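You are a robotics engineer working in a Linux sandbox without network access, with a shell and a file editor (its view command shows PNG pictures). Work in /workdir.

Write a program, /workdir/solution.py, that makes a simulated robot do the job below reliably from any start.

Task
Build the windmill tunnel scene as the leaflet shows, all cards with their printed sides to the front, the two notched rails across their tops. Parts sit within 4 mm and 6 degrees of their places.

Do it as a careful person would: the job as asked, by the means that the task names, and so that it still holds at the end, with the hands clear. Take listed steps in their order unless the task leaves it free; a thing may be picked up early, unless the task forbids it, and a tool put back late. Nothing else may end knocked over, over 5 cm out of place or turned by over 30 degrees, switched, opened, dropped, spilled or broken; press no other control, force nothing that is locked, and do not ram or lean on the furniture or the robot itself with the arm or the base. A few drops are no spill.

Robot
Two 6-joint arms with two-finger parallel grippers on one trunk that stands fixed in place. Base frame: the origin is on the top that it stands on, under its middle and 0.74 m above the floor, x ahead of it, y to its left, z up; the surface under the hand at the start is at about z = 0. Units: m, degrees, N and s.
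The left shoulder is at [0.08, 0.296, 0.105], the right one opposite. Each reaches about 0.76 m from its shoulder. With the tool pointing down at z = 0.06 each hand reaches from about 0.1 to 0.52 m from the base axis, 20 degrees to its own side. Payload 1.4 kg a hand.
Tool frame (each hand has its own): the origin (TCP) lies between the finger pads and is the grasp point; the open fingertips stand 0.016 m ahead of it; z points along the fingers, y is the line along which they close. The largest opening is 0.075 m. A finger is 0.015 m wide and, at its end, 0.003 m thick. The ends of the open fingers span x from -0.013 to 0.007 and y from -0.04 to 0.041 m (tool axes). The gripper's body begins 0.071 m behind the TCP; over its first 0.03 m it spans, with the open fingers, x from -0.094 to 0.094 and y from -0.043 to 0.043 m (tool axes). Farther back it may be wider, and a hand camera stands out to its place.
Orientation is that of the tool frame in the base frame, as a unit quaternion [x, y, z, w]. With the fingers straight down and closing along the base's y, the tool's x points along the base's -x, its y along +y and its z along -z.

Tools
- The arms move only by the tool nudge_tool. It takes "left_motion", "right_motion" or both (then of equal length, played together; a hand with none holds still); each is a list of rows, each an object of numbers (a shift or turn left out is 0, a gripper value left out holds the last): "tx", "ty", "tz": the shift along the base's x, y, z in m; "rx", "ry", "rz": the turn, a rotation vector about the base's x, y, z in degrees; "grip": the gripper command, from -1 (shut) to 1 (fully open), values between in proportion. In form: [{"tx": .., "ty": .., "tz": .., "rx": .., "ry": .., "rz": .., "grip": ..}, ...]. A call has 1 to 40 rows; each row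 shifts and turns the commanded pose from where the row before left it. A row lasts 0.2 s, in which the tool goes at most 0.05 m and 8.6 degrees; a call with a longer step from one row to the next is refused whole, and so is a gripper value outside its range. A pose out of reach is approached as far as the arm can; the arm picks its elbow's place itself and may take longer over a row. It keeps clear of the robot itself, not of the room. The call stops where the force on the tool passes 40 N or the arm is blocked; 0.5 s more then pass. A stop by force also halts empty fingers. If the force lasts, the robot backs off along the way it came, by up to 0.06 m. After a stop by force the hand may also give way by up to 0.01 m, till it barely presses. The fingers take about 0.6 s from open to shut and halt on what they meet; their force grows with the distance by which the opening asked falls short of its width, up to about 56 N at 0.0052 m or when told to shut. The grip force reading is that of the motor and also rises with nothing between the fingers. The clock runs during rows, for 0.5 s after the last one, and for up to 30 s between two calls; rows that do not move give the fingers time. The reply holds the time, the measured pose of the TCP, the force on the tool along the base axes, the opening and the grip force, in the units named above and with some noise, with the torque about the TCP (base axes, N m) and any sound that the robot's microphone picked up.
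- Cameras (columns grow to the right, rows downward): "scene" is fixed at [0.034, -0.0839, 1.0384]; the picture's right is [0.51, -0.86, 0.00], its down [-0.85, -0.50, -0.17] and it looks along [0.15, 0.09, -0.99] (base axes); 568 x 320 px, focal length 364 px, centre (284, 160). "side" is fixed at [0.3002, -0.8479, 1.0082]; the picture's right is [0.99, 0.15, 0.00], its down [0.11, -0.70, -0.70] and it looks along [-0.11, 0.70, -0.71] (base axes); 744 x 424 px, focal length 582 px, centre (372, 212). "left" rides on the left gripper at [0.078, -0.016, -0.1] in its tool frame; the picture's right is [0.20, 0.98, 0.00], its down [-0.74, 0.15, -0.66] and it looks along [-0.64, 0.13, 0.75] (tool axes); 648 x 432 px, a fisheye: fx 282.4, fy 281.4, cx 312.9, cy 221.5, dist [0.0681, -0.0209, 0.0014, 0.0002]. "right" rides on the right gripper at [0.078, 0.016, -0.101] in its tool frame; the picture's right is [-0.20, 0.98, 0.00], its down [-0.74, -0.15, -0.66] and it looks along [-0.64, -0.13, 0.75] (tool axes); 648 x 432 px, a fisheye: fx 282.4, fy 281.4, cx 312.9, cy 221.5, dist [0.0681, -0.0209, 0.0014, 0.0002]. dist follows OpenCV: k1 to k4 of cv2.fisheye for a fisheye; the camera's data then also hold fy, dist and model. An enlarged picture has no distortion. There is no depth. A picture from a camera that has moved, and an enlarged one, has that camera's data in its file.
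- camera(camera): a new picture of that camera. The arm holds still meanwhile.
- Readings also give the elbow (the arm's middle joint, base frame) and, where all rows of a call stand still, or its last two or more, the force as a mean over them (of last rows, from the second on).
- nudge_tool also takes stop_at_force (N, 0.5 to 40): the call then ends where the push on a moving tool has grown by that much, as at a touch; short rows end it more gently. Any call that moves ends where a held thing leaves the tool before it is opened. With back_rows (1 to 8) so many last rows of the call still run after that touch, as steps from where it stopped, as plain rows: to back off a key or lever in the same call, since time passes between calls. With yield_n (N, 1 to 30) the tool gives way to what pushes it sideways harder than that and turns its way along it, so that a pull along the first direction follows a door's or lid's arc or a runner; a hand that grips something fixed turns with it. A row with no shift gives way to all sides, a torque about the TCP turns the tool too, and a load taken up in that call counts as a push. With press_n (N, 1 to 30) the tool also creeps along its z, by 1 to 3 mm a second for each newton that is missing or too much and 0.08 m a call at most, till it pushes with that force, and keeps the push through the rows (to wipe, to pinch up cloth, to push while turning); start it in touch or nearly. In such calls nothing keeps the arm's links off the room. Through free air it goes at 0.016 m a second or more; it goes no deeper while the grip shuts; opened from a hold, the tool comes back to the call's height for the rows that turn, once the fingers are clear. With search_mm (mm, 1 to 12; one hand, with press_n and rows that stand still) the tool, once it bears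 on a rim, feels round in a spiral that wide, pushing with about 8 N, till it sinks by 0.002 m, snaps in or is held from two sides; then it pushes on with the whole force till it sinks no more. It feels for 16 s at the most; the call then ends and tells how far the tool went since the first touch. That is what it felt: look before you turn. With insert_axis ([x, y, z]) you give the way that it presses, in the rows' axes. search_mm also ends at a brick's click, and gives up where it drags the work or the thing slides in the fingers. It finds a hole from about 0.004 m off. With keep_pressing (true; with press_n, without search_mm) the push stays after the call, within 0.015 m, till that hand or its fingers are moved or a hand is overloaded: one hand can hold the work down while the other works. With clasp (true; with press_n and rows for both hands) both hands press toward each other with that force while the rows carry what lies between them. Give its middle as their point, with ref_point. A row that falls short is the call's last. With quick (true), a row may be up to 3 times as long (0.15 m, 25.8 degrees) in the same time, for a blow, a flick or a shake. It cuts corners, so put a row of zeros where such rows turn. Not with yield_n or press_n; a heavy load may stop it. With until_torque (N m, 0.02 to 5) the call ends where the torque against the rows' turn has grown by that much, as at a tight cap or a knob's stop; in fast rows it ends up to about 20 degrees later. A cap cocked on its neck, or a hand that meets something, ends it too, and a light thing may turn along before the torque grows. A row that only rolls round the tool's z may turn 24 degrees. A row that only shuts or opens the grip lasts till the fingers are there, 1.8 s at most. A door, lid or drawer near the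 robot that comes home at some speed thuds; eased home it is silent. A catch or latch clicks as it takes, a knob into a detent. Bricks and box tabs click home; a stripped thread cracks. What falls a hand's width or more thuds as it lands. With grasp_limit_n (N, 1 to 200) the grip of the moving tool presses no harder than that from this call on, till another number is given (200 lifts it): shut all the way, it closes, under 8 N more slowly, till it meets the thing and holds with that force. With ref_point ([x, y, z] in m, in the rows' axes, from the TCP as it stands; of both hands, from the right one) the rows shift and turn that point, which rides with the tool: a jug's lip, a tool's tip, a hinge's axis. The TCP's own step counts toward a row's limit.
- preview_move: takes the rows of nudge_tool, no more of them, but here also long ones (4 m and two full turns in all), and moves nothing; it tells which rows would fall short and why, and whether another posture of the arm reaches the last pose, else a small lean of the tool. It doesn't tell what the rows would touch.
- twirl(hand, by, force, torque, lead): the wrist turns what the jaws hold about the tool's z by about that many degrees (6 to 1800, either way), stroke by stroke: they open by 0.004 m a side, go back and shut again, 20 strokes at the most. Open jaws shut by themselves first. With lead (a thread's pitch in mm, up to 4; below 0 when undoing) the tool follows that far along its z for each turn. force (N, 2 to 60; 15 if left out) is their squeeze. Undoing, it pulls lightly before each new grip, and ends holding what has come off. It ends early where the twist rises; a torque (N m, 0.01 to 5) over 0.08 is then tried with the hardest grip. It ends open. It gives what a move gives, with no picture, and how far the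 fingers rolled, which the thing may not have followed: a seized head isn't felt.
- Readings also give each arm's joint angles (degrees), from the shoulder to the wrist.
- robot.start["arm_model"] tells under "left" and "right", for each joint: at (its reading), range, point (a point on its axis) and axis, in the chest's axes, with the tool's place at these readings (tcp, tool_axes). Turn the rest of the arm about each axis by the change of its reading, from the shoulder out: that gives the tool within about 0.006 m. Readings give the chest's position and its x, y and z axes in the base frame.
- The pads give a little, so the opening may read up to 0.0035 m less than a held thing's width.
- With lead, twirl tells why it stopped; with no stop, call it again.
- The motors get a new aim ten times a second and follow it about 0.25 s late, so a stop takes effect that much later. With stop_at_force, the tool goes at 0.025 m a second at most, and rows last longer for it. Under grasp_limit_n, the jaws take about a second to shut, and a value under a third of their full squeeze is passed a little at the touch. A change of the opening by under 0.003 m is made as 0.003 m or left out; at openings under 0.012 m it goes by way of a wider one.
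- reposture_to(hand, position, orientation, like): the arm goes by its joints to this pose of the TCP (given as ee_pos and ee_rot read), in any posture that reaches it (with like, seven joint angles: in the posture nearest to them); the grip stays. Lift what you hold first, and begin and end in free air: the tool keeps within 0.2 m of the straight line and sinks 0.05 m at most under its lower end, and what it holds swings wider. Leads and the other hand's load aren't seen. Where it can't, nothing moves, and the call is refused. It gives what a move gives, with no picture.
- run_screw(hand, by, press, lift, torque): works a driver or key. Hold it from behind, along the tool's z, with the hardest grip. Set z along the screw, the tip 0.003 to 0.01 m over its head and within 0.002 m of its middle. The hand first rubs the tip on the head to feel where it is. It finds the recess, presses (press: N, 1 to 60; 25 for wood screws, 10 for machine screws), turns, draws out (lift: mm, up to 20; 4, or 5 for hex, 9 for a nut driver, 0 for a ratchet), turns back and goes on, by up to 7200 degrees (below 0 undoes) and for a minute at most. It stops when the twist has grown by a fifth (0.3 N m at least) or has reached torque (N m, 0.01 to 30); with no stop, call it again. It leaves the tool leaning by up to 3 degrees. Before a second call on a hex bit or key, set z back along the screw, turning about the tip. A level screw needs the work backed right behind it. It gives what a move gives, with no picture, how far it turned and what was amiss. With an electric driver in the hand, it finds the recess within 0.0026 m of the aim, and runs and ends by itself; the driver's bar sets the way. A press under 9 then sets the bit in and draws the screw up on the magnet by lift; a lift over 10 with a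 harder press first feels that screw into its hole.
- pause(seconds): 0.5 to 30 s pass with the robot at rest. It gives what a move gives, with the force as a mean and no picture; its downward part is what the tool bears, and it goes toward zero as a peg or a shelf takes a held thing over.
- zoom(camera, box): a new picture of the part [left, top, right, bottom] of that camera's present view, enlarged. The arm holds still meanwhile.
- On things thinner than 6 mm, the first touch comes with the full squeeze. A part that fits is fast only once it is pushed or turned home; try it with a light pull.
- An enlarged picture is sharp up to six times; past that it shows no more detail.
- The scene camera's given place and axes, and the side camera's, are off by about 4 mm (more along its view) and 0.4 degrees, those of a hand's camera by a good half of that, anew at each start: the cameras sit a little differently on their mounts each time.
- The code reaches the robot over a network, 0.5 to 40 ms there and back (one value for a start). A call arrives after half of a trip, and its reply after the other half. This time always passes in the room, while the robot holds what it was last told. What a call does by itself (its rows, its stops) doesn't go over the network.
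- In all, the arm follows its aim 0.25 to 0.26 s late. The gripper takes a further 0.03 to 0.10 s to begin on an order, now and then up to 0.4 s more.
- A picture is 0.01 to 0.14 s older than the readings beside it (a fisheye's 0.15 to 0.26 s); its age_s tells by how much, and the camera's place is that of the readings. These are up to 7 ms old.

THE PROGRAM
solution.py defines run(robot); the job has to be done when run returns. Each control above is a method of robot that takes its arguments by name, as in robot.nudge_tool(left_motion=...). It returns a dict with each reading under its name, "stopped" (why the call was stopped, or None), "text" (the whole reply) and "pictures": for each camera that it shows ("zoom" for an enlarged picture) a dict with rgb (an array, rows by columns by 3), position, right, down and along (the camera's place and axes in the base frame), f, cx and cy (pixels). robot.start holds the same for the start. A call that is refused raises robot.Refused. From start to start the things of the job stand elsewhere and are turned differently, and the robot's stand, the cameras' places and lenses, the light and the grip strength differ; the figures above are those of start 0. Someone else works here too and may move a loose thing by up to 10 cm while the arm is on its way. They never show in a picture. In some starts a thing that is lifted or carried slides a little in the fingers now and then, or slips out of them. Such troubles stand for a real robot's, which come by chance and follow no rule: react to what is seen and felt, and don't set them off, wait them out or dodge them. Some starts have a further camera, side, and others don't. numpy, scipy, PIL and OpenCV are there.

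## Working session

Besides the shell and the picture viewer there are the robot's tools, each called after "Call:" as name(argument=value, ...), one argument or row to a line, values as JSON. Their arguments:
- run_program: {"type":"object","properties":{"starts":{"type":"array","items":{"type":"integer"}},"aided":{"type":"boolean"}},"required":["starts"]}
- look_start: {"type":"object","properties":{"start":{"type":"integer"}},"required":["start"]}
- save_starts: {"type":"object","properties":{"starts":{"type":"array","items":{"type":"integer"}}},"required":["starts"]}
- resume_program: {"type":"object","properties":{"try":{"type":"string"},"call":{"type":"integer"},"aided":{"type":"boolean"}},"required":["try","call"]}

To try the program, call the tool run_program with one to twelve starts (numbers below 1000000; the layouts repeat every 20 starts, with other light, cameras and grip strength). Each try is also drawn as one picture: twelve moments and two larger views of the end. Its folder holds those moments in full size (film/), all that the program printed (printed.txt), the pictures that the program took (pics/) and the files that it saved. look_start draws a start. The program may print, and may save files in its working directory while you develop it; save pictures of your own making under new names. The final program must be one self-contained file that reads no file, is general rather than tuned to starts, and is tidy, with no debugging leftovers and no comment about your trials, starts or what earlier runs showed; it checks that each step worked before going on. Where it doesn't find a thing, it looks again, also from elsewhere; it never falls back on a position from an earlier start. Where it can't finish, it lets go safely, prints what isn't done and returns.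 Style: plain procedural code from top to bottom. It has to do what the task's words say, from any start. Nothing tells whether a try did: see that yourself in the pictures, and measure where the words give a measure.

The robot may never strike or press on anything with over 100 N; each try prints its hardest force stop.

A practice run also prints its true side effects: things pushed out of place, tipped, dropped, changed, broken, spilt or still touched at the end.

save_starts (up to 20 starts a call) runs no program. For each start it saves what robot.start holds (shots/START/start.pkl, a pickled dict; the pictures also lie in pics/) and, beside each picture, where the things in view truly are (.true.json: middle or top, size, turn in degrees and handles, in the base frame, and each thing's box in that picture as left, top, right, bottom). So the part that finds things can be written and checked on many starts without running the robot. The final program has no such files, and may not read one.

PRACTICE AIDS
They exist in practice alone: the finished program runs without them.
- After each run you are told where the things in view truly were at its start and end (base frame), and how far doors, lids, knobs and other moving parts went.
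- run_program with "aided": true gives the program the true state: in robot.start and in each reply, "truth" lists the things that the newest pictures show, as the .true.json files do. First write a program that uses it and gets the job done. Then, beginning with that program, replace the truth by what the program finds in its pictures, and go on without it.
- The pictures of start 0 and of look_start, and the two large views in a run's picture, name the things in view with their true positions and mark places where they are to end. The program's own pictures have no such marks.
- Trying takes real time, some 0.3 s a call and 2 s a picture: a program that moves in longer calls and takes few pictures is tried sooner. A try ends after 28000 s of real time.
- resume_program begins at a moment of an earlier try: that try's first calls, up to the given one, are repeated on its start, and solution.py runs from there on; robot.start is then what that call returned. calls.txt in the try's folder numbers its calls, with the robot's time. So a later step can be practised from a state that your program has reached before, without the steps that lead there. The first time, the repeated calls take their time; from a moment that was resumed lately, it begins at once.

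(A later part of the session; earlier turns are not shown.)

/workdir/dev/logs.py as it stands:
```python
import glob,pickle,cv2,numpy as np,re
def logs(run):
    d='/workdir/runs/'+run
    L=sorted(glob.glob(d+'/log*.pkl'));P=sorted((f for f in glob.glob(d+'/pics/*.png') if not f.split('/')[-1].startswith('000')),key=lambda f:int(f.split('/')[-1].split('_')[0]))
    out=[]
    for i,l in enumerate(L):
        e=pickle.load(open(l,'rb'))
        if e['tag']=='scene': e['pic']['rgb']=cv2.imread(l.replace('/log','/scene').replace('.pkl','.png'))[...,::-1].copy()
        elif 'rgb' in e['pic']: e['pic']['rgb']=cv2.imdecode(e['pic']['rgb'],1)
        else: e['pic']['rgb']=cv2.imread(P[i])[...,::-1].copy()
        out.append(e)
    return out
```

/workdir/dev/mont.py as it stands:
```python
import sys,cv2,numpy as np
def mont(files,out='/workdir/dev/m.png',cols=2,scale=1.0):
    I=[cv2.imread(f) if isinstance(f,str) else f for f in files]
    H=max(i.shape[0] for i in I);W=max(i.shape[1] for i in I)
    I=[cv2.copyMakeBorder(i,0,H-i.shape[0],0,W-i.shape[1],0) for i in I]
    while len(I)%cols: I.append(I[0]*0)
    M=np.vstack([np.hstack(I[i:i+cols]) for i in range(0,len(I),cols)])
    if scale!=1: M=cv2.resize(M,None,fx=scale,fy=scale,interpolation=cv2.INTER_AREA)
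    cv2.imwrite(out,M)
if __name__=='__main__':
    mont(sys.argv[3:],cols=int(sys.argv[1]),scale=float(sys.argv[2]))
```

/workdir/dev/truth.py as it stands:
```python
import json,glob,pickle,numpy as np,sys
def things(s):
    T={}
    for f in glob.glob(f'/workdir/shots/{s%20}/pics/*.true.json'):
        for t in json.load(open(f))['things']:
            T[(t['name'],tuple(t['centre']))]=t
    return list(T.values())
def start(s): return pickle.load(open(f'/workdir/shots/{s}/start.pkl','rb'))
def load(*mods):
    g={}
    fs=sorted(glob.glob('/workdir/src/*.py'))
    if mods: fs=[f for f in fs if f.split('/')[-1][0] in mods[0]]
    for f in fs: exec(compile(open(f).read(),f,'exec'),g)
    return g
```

View /workdir/dev/m1.png

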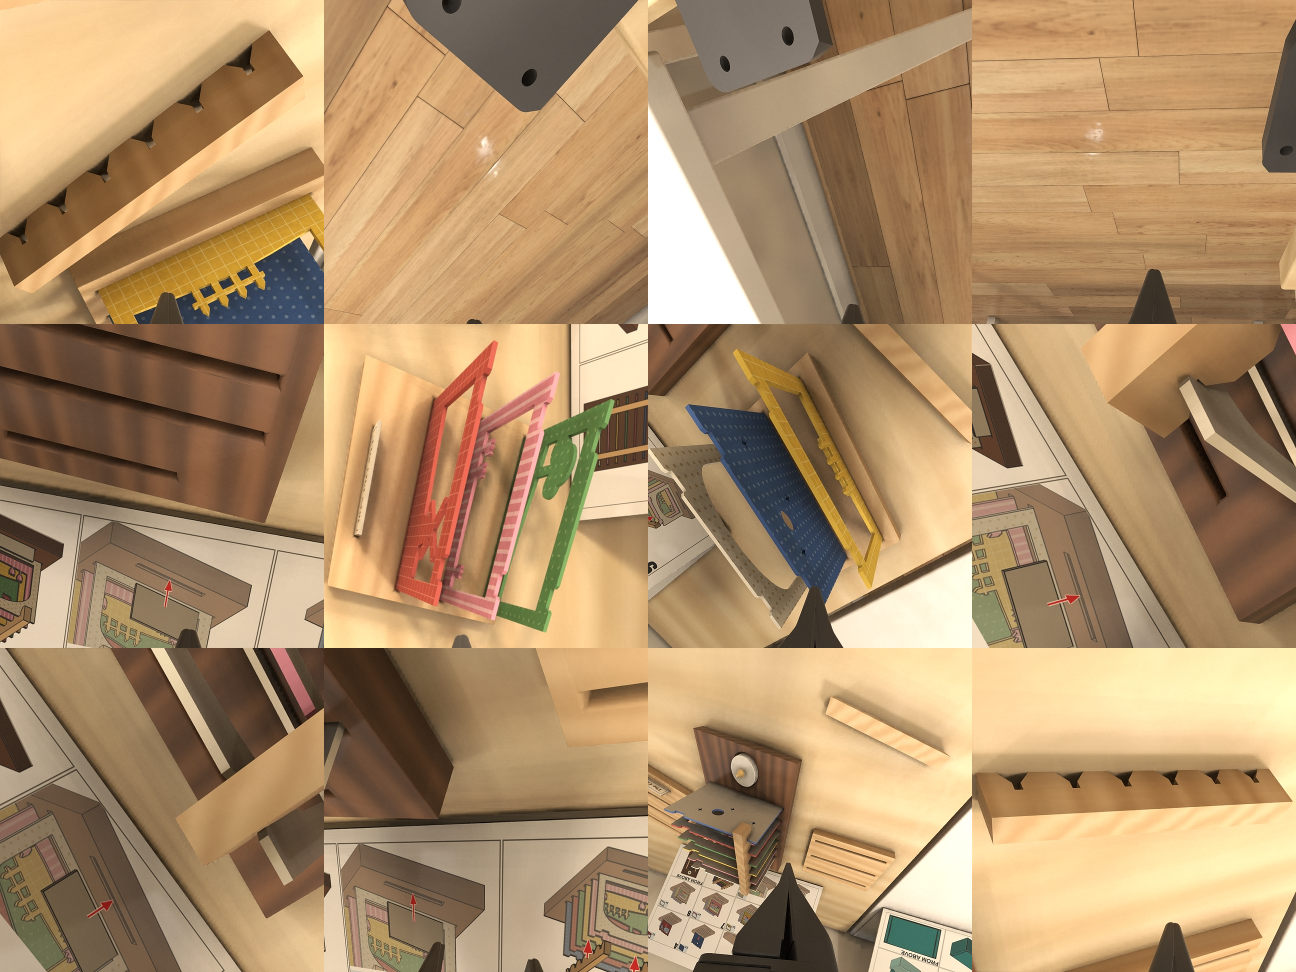

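View /workdir/dev/m.png

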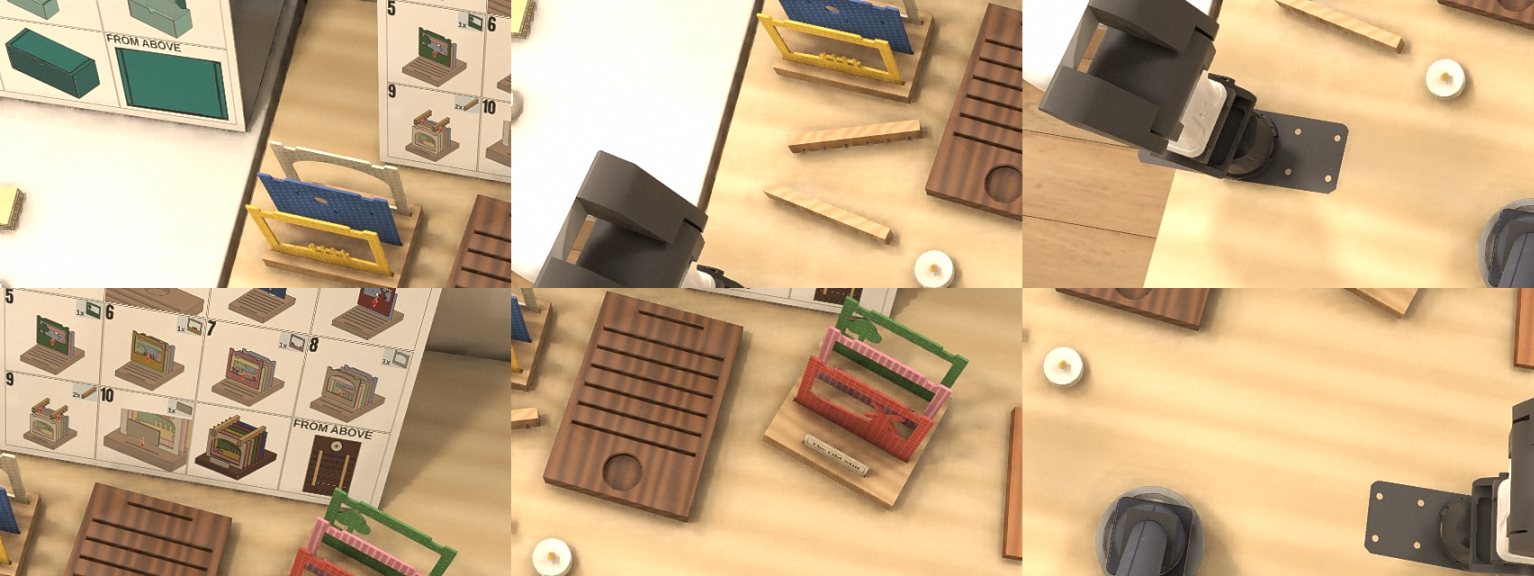

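```bash
cd /workdir; ls dev; cat dev/r.sh dev/state.py; ls runs | tr '\n' ' '
```

```text
a.png
aided.py
b.png
c.png
collect.py
debug.py
draw.py
dry.py
ev.py
feas.py
final.py
fit000.jpg
ident.py
kin.py
lay.py
lay.txt
lay20.py
left.png
lib0.py
lib1.py
logs.py
m.png
m1.png
meas.py
mont.py
probe1.py
r.sh
right.png
scenes.py
scenes0.png
scenes1.png
solution_025.py
solution_027.py
src_024
state.py
sub.py
sum.py
t1.py
t10.py
t11.py
t12.py
t13.py
t14.py
t15.py
t16.py
t17.py
t18.py
t19.py
t2.py
t20.py
t21.py
t22.py
t23.py
t24.py
t25.py
t26.py
t3.py
t30.py
t31.py
t4.py
t40.py
t41.py
t42.py
t43.py
t44.py
t5.py
t6.py
t7.py
t8.py
t9.py
truth.py
vis.py
x_hand.py
x_prev.py
#!/bin/bash
# run a script from stdin with the dev helpers on the path
cd /workdir/dev; cat > /tmp/r_$$.py; PYTHONPATH=/workdir/dev:$PYTHONPATH python3 /tmp/r_$$.py "$@"
from truth import *
from logs import logs
g=load();exec(open('/workdir/dev/debug.py').read(),g);globals().update(g)
g['note']=lambda *w:print(*w)
from mont import mont
def shape_of(t):
    k=t['kind']
    return base_shape() if k=='base' else card_shape(t['name'] if t['name'] in ORDER else None) if k=='card' else title_shape() if k=='title' else rail_shape() if k=='rail' else light_shape() if k=='light' else rack_shape(3 if t['name']=='rack 1' else 4)
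def cell_of(e):
    cell=dict(things={n:dict(dict(missed=0),**t,shape=shape_of(t)) for n,t in e['things'].items()},arms={s:dict(a) for s,a in e['arms'].items()},room=e['room'] if isinstance(e['room'],dict) else dict(zip(('mast','leaflet'),e['room'])))
    for a in cell['arms'].values():
        a.setdefault('shift',np.eye(4))
        if 'shifted' in a: m=a.pop('shifted');a.update(point=a['point']-m,tool=shift(*-m)@a['tool'],shift=shift(*m))
    for a in cell['arms'].values(): a['held']=cell['things'][a['held']] if a['held'] else None
    return cell
def last(): return sorted(glob.glob('/workdir/runs/*'))[-1].split('/')[-1]
def rect(v,T,u,w,origin,ur,wr,s=6,grid=5):
    """rectified picture of the plane origin + a*u + b*w in frame T (mm)"""
    a,b=np.meshgrid(np.arange(ur[0],ur[1],1/s),np.arange(wr[1],wr[0],-1/s))
    P=(np.array(origin)+a[...,None]*u+b[...,None]*w)*MM
    uv=project(v,moved(T,P.reshape(-1,3))).reshape(a.shape+(2,)).astype(np.float32)
    im=cv2.remap(np.ascontiguousarray(v['rgb'][...,::-1]),uv,None,cv2.INTER_CUBIC)
    for i in range(-200,200,grid):
        for j in range(-200,200,grid):
            if grid: cv2.circle(im,(int(round((i-ur[0])*s)),int(round((wr[1]-j)*s))),1,(255,255,255) if i%(2*grid) or j%(2*grid) else (0,255,255),-1)
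    return im
def replay(L,n):
    e=L[n-1];cell=cell_of(e);arm=cell['arms'][e['side']];v=make_view(e['pic']);v['T']=tool_of(arm)@arm['eye']
    return cell,arm,v
def true_in_base(e,item):
    """true centre of the part in the base's frame (mm), and the estimate's own centre"""
    tb=[t for t in e['truth'] if t['name'].startswith('slotted')]
    key={'rail':'notched','light':'battery','title':'white title'}.get(item['kind'],item['name'])
    tr=[t for t in e['truth'] if t['name'].startswith(key)]
    if not tb or not tr: return None
    t=min(tr,key=lambda t:np.linalg.norm(t['centre']-item['T'][:3,3]))
    return moved(inv(truth_pose(tb[0])),t['centre'])/MM
def est_in_base(B,T,item): return moved(inv(B)@T,[0,0,(0.035 if item['kind']=='light' else item['shape']['high'][2])/2])/MM
010_start0 011_start0 012_start0 013_start0 013_start3 014_start0 015_start0 015_start3 016_start21 016_start22 016_start24 016_start25 017_start26 017_start27 017_start28 017_start29 017_start30 017_start31 017_start33 017_start37 018_start20 018_start29 018_start31 018_start32 018_start33 018_start34 018_start35 018_start36 018_start38 018_start39 019_start33 020_start40 020_start44 020_start47 020_start53 021_start40 021_start41 021_start42 021_start43 021_start45 021_start53 022_start43 022_start46 022_start48 022_start49 022_start53 022_start57 023_start50 023_start51 023_start52 023_start54 023_start55 023_start56 023_start58 023_start59 023_start60 023_start61 023_start62 023_start64 024_start51 024_start52 024_start60 024_start61 024_start64 024_start65 024_start66 024_start67 024_start68 024_start69 024_start70 024_start71 025_start72 025_start73 025_start74 025_start75 025_start76 025_start77 025_start78 025_start79 025_start80 025_start81 025_start82 025_start83 026_start100 026_start75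 026_start80 026_start84 026_start85 026_start86 026_start87 026_start88 026_start89 026_start90 026_start91 026_start95 027_start103 027_start104 027_start105 027_start106 027_start108 027_start109 027_start110 027_start111 027_start113 027_start115 027_start117 028_start112 028_start114 028_start116 028_start118 028_start119 028_start120 028_start121 028_start122 028_start127 
```

```bash
cd /workdir && cat src/d_fit.py; grep -n "def rail_shape" -A28 src/c_shapes.py; grep -n "def loose_parts" -A25 src/*.py
```

```text
# ---------------------------------------------------------------- pictures and shape fitting

# Colours as (log red/green, log green/blue), with their spreads.
COLOURS = dict(blue=((-0.16, -0.24), (0.13, 0.13)), red=((0.80, 0.26), (0.16, 0.14)),
               green=((-0.21, 0.58), (0.14, 0.16)), yellow=((0.29, 0.93), (0.12, 0.22)),
               pink=((0.50, 0.06), (0.13, 0.11)), cream=((0.16, 0.25), (0.08, 0.10)),
               white=((0.11, 0.16), (0.08, 0.08)), brown=((0.35, 0.31), (0.08, 0.09)),
               wood=((0.23, 0.35), (0.08, 0.09)))


def make_view(picture):
    rgb = cv2.GaussianBlur(picture["rgb"].astype(np.float32), (0, 0), 0.8)
    r, g, b = cv2.split(np.log(rgb + 6))
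    return dict(T=frame([picture["right"], picture["down"], picture["along"]], picture["position"]),
                f=picture["f"], centre=np.array([picture["cx"], picture["cy"]]) - 0.5,
                size=np.array(rgb.shape[1::-1]), tone=cv2.merge([(r + g + b) / 3, r - g, g - b]), maps={})


def cropped(view, points, border=60):
    """The part of a view round these points."""
    uv = project(view, points)
    low = np.clip(uv.min(axis=0) - border, 0, view["size"] - border).astype(int)
    high = np.clip(uv.max(axis=0) + border, low + border, view["size"]).astype(int)
    part = np.s_[low[1]:high[1], low[0]:high[0]]
    return dict(view, centre=view["centre"] - low, size=high - low, tone=view["tone"][part].copy(), maps={})


def project(view, points):
    c = (points - view["T"][:3, 3]) @ view["T"][:3, :3]
    return view["centre"] + view["f"] * c[..., :2] / np.maximum(c[..., 2:], 0.01)


def within(view, uv, border=3):
    return ((uv > border) & (uv < view["size"] - 1 - border)).all(axis=-1)


def sample(image, uv):
    flat = uv.reshape(-1, uv.shape[-2], 2).astype(np.float32)
    return cv2.remap(image, flat, None, cv2.INTER_LINEAR, borderMode=cv2.BORDER_REPLICATE).reshape(
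        uv.shape[:-1] + image.shape[2:])


def likeness(view, colour):
    """A picture, 0 to 1, of how well each pixel has that colour."""
    if colour not in view["maps"]:
        middle, spread = COLOURS[colour]
        off = (view["tone"][..., 1:] - np.float32(middle)) / np.float32(spread)
        view["maps"][colour] = 1 / (1 + ((off ** 2).sum(axis=-1) / 2.5) ** 2)
    return view["maps"][colour]


def edge_maps(view, blur):
    """Eight pictures of the sharp edges, by their direction, each spread out by blur pixels."""
    if ("edges", blur) not in view["maps"]:
        gx, gy = [cv2.Sobel(view["tone"], cv2.CV_32F, i, 1 - i, scale=1 / 8) for i in (1, 0)]
        xx, yy, xy = (gx * gx).sum(axis=-1), (gy * gy).sum(axis=-1), (gx * gy).sum(axis=-1)
        strength = (xx + yy) / (xx + yy + 0.04 ** 2)
        twice = np.arctan2(2 * xy, xx - yy)
        disc = cv2.getStructuringElement(cv2.MORPH_ELLIPSE, (blur | 1, blur | 1))
        maps = (cv2.GaussianBlur(cv2.dilate(strength * np.maximum(np.cos(twice - k * np.pi / 4), 0) ** 2, disc),
                                 (0, 0), blur / 2) for k in range(8))
        view["maps"]["edges", blur] = np.array([np.float16(m - 0.7 * cv2.blur(m, (12 * blur + 1,) * 2)) for m in maps])
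    return view["maps"]["edges", blur]


def solid(T, corners, grow=0.0):
    """The planes of a convex piece that can hide other things."""
    planes = ConvexHull(moved(T, corners)).equations
    planes[:, 3] -= grow
    return planes


def solid_of(item, grow=0.0):
    return solid(item["T"], box_corners(item["shape"]["low"], item["shape"]["high"]), grow)


def hidden(eye, points, solids):
    blocked = np.zeros(len(points), bool)
    for planes in solids:
        start, slope = planes[:, :3] @ eye + planes[:, 3], (points - eye) @ planes[:, :3].T
        t = -start / np.where(slope == 0, 1e-12, slope)
        enter, leave = np.where(slope < 0, t, 0).max(axis=1), np.where(slope >= 0, t, 1).min(axis=1)
        blocked |= np.maximum(enter, 0) < np.minimum(leave, 1) - 1e-6
    return blocked


def shown(view, points, solids):
    return within(view, project(view, points)) & ~hidden(view["T"][:3, 3], points, solids)


def visible_pieces(view, items, solids):
    """The edge pieces of these things that the picture should show."""
    eye, found = view["T"][:3, 3], []
    own = [solid_of(item, 0.3 * MM) for item in items]
    for i, item in enumerate(items):
        rows, R = item["shape"]["pieces"].copy(), item["T"][:3, :3]
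        half, n1, n2 = rows[:, 3:6] @ R.T, rows[:, 6:9] @ R.T, rows[:, 9:12] @ R.T
        lip, ray = rows[:, 12] == LIP, unit(eye - moved(item["T"], rows[:, :3]))
        f1, f2 = (n1 * ray).sum(axis=1), (n2 * ray).sum(axis=1)
        # Seen from a low angle, an opening begins at the top of its chamfer.
        rows[:, :3] += (lip & (f2 < -f1))[:, None] * CHAMFER * (rows[:, 6:9] - rows[:, 9:12])
        p = moved(item["T"], rows[:, :3])
        ends = project(view, np.stack([p - half, p + half]))
        normal = unit((ends[1] - ends[0]) @ [[0, 1], [-1, 0]])
        outward = np.where(lip[:, None], -n2, n1 + n2)
        facing = np.sign(((project(view, p + 0.1 * MM * outward) - project(view, p)) * normal).sum(axis=1))
        crease = ~lip & (np.minimum(f1, f2) > 0)
        use = np.where(lip, (f1 > 0.25) & (f2 < 0.02), np.maximum(f1, f2) > 0)
        use &= within(view, ends).all(axis=0) & (np.linalg.norm(ends[1] - ends[0], axis=1) > 3)
        # Where a face is seen edge on, its two edges merge; keep the outer one.
        use &= ~crease | (np.minimum(f1, f2) > 0.04) & (abs((n1 * n2).sum(axis=1)) < 0.9)
        for planes in own[:i] + own[i + 1:]:                        # the lip of a filled slot is not plain
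            use &= ~lip | ((p @ planes[:, :3].T + planes[:, 3]).max(axis=1) > 2 * MM)
        in_front = solids + own[:i] + own[i + 1:] + [solid_of(item, -0.3 * MM)] * (item["kind"] == "rail")
        for end in (-0.7, 0.7):
            use[use] = ~hidden(eye, (p + end * half + 0.6 * MM * ray)[use], in_front)
        weight = np.where(crease, 0.5, 1.0)
        found.append(np.c_[rows[:, :6], facing, lip, crease, weight, np.full(len(p), i)][use])
    rows = np.vstack(found)
    return dict(middle=rows[:, :3], half=rows[:, 3:6], facing=rows[:, 6], lip=rows[:, 7] > 0, crease=rows[:, 8] > 0,
                weight=rows[:, 9], owner=rows[:, 10].astype(int))


def freedom(F, shifts, turns, members):
    """Lets the things numbered in members move together, by these spreads along and about F's axes."""
    return dict(F=F, spread=np.r_[np.ones(3) * shifts, np.ones(3) * turns], members=list(members))


def displacement(free, z):
    return free["F"] @ screw(z * free["spread"]) @ inv(free["F"])


def poses_at(items, freedoms, z):
    poses = np.array([item["T"] for item in items])
    for free, part in zip(freedoms, z.reshape(-1, 6)):
        poses[free["members"]] = displacement(free, part) @ poses[free["members"]]
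    return poses


def placed(poses, owner, points):
    return np.einsum("nij,nj->ni", poses[owner, :3, :3], points) + poses[owner, :3, 3]


def pixel_rates(view, freedoms, owner, points):
    """How each point moves in the picture with each freedom: (points, 2, freedoms)."""
    rates = []
    for free in freedoms:
        axes, arm = free["F"][:3, :3].T, points - free["F"][:3, 3]
        motion = np.concatenate([axes[:, None] + 0 * arm, np.cross(axes[:, None], arm)])
        rates.append(motion * free["spread"][:, None, None] * np.isin(owner, free["members"])[:, None])
    return ((project(view, points + 1e-3 * np.concatenate(rates)) - project(view, points)) * 1e3).transpose(1, 2, 0)


def find_edges(view, items, pieces, poses, reach):
    """Looks across each piece for edges: their strength at each offset in pixels, from -reach to reach."""
    owner = pieces["owner"]
    p = placed(poses, owner, pieces["middle"])
    uv = project(view, p)
    along = project(view, placed(poses, owner, pieces["middle"] + pieces["half"])) - uv
    normal = unit(along @ [[0, 1], [-1, 0]]) * pieces["facing"][:, None]
    across = np.arange(-reach - 3, reach + 4)
    grid = (uv[:, None, None] + np.linspace(-0.7, 0.7, 7)[:, None, None] * along[:, None, None]
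            + across[:, None] * normal[:, None, None])
    tone = sample(view["tone"], grid).mean(axis=1)
    slope = (tone[:, 4:-2] - tone[:, 2:-4]) / 2
    strength = np.linalg.norm(slope, axis=-1)
    strength[pieces["lip"]] = np.maximum(slope[pieces["lip"], :, 0], 0)
    for i, item in enumerate(items):
        mine = (owner == i) & ~pieces["lip"] & ~pieces["crease"]
        if item["shape"]["colour"] and mine.any():
            like = sample(likeness(view, item["shape"]["colour"]), grid[mine]).mean(axis=1)
            inner, outer = np.maximum(like[:, :-6], like[:, 1:-5]), like[:, 6:]
            strength[mine] *= np.clip(0.6 + inner - outer, 0.2, 1)
    return p, normal, strength * within(view, uv)[:, None]


def refine(view, items, freedoms, pieces, z, widths):
    """Pulls the pieces onto the nearest edges, ever more strictly. Gives z and how well each piece matches."""
    for width in widths:
        reach = int(2.5 * width + 2)
        p, normal, strength = find_edges(view, items, pieces, poses_at(items, freedoms, z), reach)
        rates = np.einsum("ni,nik->nk", normal, pixel_rates(view, freedoms, pieces["owner"], p))
        left, middle, right = strength[:, :-2], strength[:, 1:-1], strength[:, 2:]
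        peak = (middle > left) & (middle >= right)
        curve = np.minimum(left + right - 2 * middle, -1e-9)
        offset = np.arange(1 - reach, reach) + peak * 0.5 * (left - right) / curve
        sure = peak * middle ** 2 / (middle ** 2 + 0.015 ** 2)
        step = np.zeros_like(z)
        for _ in range(3):
            near = sure * np.exp(-0.5 * ((offset - (rates @ step)[:, None]) / width) ** 2)
            vote = near * np.sqrt(middle)
            aim = (vote * offset).sum(axis=1) / (vote.sum(axis=1) + 1e-12)
            weight = near.max(axis=1) * pieces["weight"] / (0.5 * width + 0.3) ** 2
            normal_matrix = rates.T @ (rates * weight[:, None]) + np.eye(len(z))
            step = np.linalg.solve(normal_matrix, rates.T @ (weight * aim) - z)
        z = z + step
    return z, near.max(axis=1)


def rough_starts(view, items, freedoms, pieces, solids, count):
    """Tries many displacements on blurred edge and colour pictures; gives the best distinct ones."""
    rng, poses = np.random.default_rng(0), np.array([item["T"] for item in items])
    pick = rng.permutation(len(pieces["owner"]))[:220]
    owner = pieces["owner"][pick]
    points = placed(poses, owner, pieces["middle"][pick])
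    along = project(view, placed(poses, owner, (pieces["middle"] + pieces["half"])[pick])) - project(view, points)
    layer = np.round(np.arctan2(along[:, 0], -along[:, 1]) * 8 / np.pi).astype(int) % 8
    weight, colours = pieces["weight"][pick], []
    own = [solid_of(item) for item in items]
    for i, item in enumerate(items):
        probes = moved(item["T"], item["shape"]["probes"])
        probes = probes[shown(view, probes, solids + own[:i] + own[i + 1:])]
        if len(probes):
            points, owner = np.vstack([points, probes]), np.r_[owner, [i] * len(probes)]
            layer, weight = np.r_[layer, [8 + len(colours)] * len(probes)], np.r_[weight, [0.7] * len(probes)]
            colours.append(likeness(view, item["shape"]["colour"]))
    uv = project(view, points).astype(np.float32)
    rates = pixel_rates(view, freedoms, owner, points).reshape(2 * len(uv), -1).astype(np.float32)
    metric = rates.T @ rates / len(uv)
    # Only the directions that move the picture are searched.
    size, directions = np.linalg.eigh(metric)
    directions, size = directions[:, size > 1], np.sqrt(size[size > 1])
    if not len(size):
        return [np.zeros(len(metric))]

    def rated(maps, z):
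        at = uv + ((z @ directions.T).astype(np.float32) @ rates.T).reshape(len(z), -1, 2)
        at = np.clip(at + 0.5, 0, view["size"] - 1).astype(np.int32)
        return maps[layer, at[..., 1], at[..., 0]] @ weight - 0.3 * (z ** 2).sum(axis=1)

    z = rng.standard_normal((6000 if size.max() > 12 else 1500, len(size))) * 1.15
    for blur in (9, 5, 3):
        tints = [np.float16(cv2.GaussianBlur(c, (0, 0), blur / 2))[None] for c in colours]
        maps = np.concatenate([edge_maps(view, blur)] + tints)
        for _ in range(2):
            score = np.concatenate([rated(maps, z[i:i + 500]) for i in range(0, len(z), 500)])
            best = []
            for _ in range(6 * count):
                best.append(z[score.argmax()])
                score[np.linalg.norm((z - best[-1]) * size, axis=1) < blur] = -np.inf
            best = np.array(best)
            z = np.repeat(best, 40, axis=0)
            z = np.vstack([best, z + rng.standard_normal(z.shape) * np.minimum(0.6 * blur / size, 0.6)])
    return list(best[:count] @ directions.T)


def fit(view, items, freedoms, solids=(), starts=5, z=None):
    """Fits the things to the picture. Gives their poses, how well each matches (0 to 1) and each freedom's move."""
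    solids, z = list(solids), np.zeros(6 * len(freedoms)) if z is None else z
    at = lambda z: [dict(item, T=T) for item, T in zip(items, poses_at(items, freedoms, z))]
    pieces = visible_pieces(view, at(z), solids)
    if len(pieces["owner"]) > 5:
        tries = [refine(view, items, freedoms, pieces, start, (4, 2.5, 1.5, 1) if starts else (2.5, 1.5))
                 for start in [z] + (rough_starts(view, items, freedoms, pieces, solids, starts) if starts else [])]
        z = max(tries, key=lambda t: t[1] @ pieces["weight"] - 0.3 * t[0] @ t[0])[0]
        pieces = visible_pieces(view, at(z), solids)
    match = np.zeros(len(pieces["owner"]))
    if len(match) > 5:
        z, match = refine(view, items, freedoms, pieces, z, (2, 1.3, 1, 1))
    seen = np.bincount(pieces["owner"], pieces["weight"], len(items))
    good = np.bincount(pieces["owner"], pieces["weight"] * match, len(items))
    return dict(poses=poses_at(items, freedoms, z), match=good / (seen + 1), seen=seen, z=z,
                moves=[displacement(free, part) for free, part in zip(freedoms, z.reshape(-1, 6))],
                pieces=pieces, piece_match=match)

101:def rail_shape():
102-    notch = [(-5.8, 0), (-1.4, 5.8), (-1.4, 9.5), (1.4, 9.5), (1.4, 5.8), (5.8, 0)]
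103-    ring = [(-68, 0)] + [(c + x, z) for c in range(-55, 56, 22) for x, z in notch] + [(68, 0), (68, 24), (-68, 24)]
104-    edges = [e for e in prism_edges([(x * MM, 0, z * MM) for x, z in ring], -Y, RAIL_T)
105-             if e[0][1] == e[1][1] or abs(e[0][0]) > 65 * MM]           # not those that cross inside the notches
106-    edges += [e for e in edges if min(abs(e[0][0]), abs(e[1][0])) > 65 * MM]            # the ends count twice
107-    return make_shape(edges, (-RAIL_L / 2, -RAIL_T / 2, 0), (RAIL_L / 2, RAIL_T / 2, RAIL_H), None, piece=12 * MM)
108-
109-
110-def light_shape():
111-    r = LIGHT_R
112-    return make_shape(prism_edges(circle(r * 1.02, LIGHT_H / 2), Z, LIGHT_H), (-r, -r, 0), (r, r, LIGHT_H), "white",
113-                      circle(r * 0.7, LIGHT_H, n=10), 20 * MM)
114-
115-
116-def thing(name, kind, shape, T=shift(z=-1), on=None, rest=None):
117-    """A part, with the base or rack that it stands in, its seat's pose there, and how far off its pose may be."""
118-    return dict(name=name, kind=kind, shape=shape, T=T, on=on, rest=rest, doubt=5 * MM, missed=0, failures=[],
119-                home=False)
120-
121-
122-def make_kit():
123-    """The base and the full racks, kept under the table till they are found. The cards get their names later."""
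124-    parts = [thing("base", "base", base_shape())]
125-    for rack in (thing("rack 2", "rack", rack_shape(4)), thing("rack 1", "rack", rack_shape(3))):
126-        parts.append(rack)
127-        for x in rack["shape"]["title slots"]:
128-            name, kind, shape = (("card %d" % len(parts), "card", card_shape(None)) if x in rack["shape"]["card slots"]
129-                                 else ("title", "title", title_shape()))
src/c_shapes.py:134:def loose_parts():
src/c_shapes.py-135-    parts = [thing("light", "light", light_shape())] + [thing("rail %d" % n, "rail", rail_shape()) for n in (1, 2)]
src/c_shapes.py-136-    return {part["name"]: part for part in parts}
src/c_shapes.py-137-
src/c_shapes.py-138-
src/c_shapes.py-139-# The finger, seen from the side: distance from its tip, its thickness, and its far edge along the tool's x.
src/c_shapes.py-140-FINGER = np.array([[0, 2.5, -8], [12, 4.5, -19], [25, 7.5, -31], [35, 11, -39], [45, 15, -49], [57, 20, -62],
src/c_shapes.py-141-                   [70, 26, -94], [88, 28, -99]]) * MM
src/c_shapes.py-142-TIP = 16 * MM
src/c_shapes.py-143-
src/c_shapes.py-144-
src/c_shapes.py-145-def hand_hulls(opening):
src/c_shapes.py-146-    """Convex pieces of the gripper in the tool frame, as corner points."""
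src/c_shapes.py-147-    hulls = [box_corners((-0.1, -0.047, -0.097), (0.007, 0.047, -0.073))]
src/c_shapes.py-148-    for s in (-1, 1):
src/c_shapes.py-149-        for part in (FINGER[:3], FINGER[2:6], FINGER[5:]):
src/c_shapes.py-150-            hulls.append(np.array([(x, s * (opening / 2 + y), TIP - d) for d, thick, far in part
src/c_shapes.py-151-                                   for x in (far, 7 * MM) for y in (0, thick)]))
src/c_shapes.py-152-    return hulls
src/c_shapes.py-153-
```

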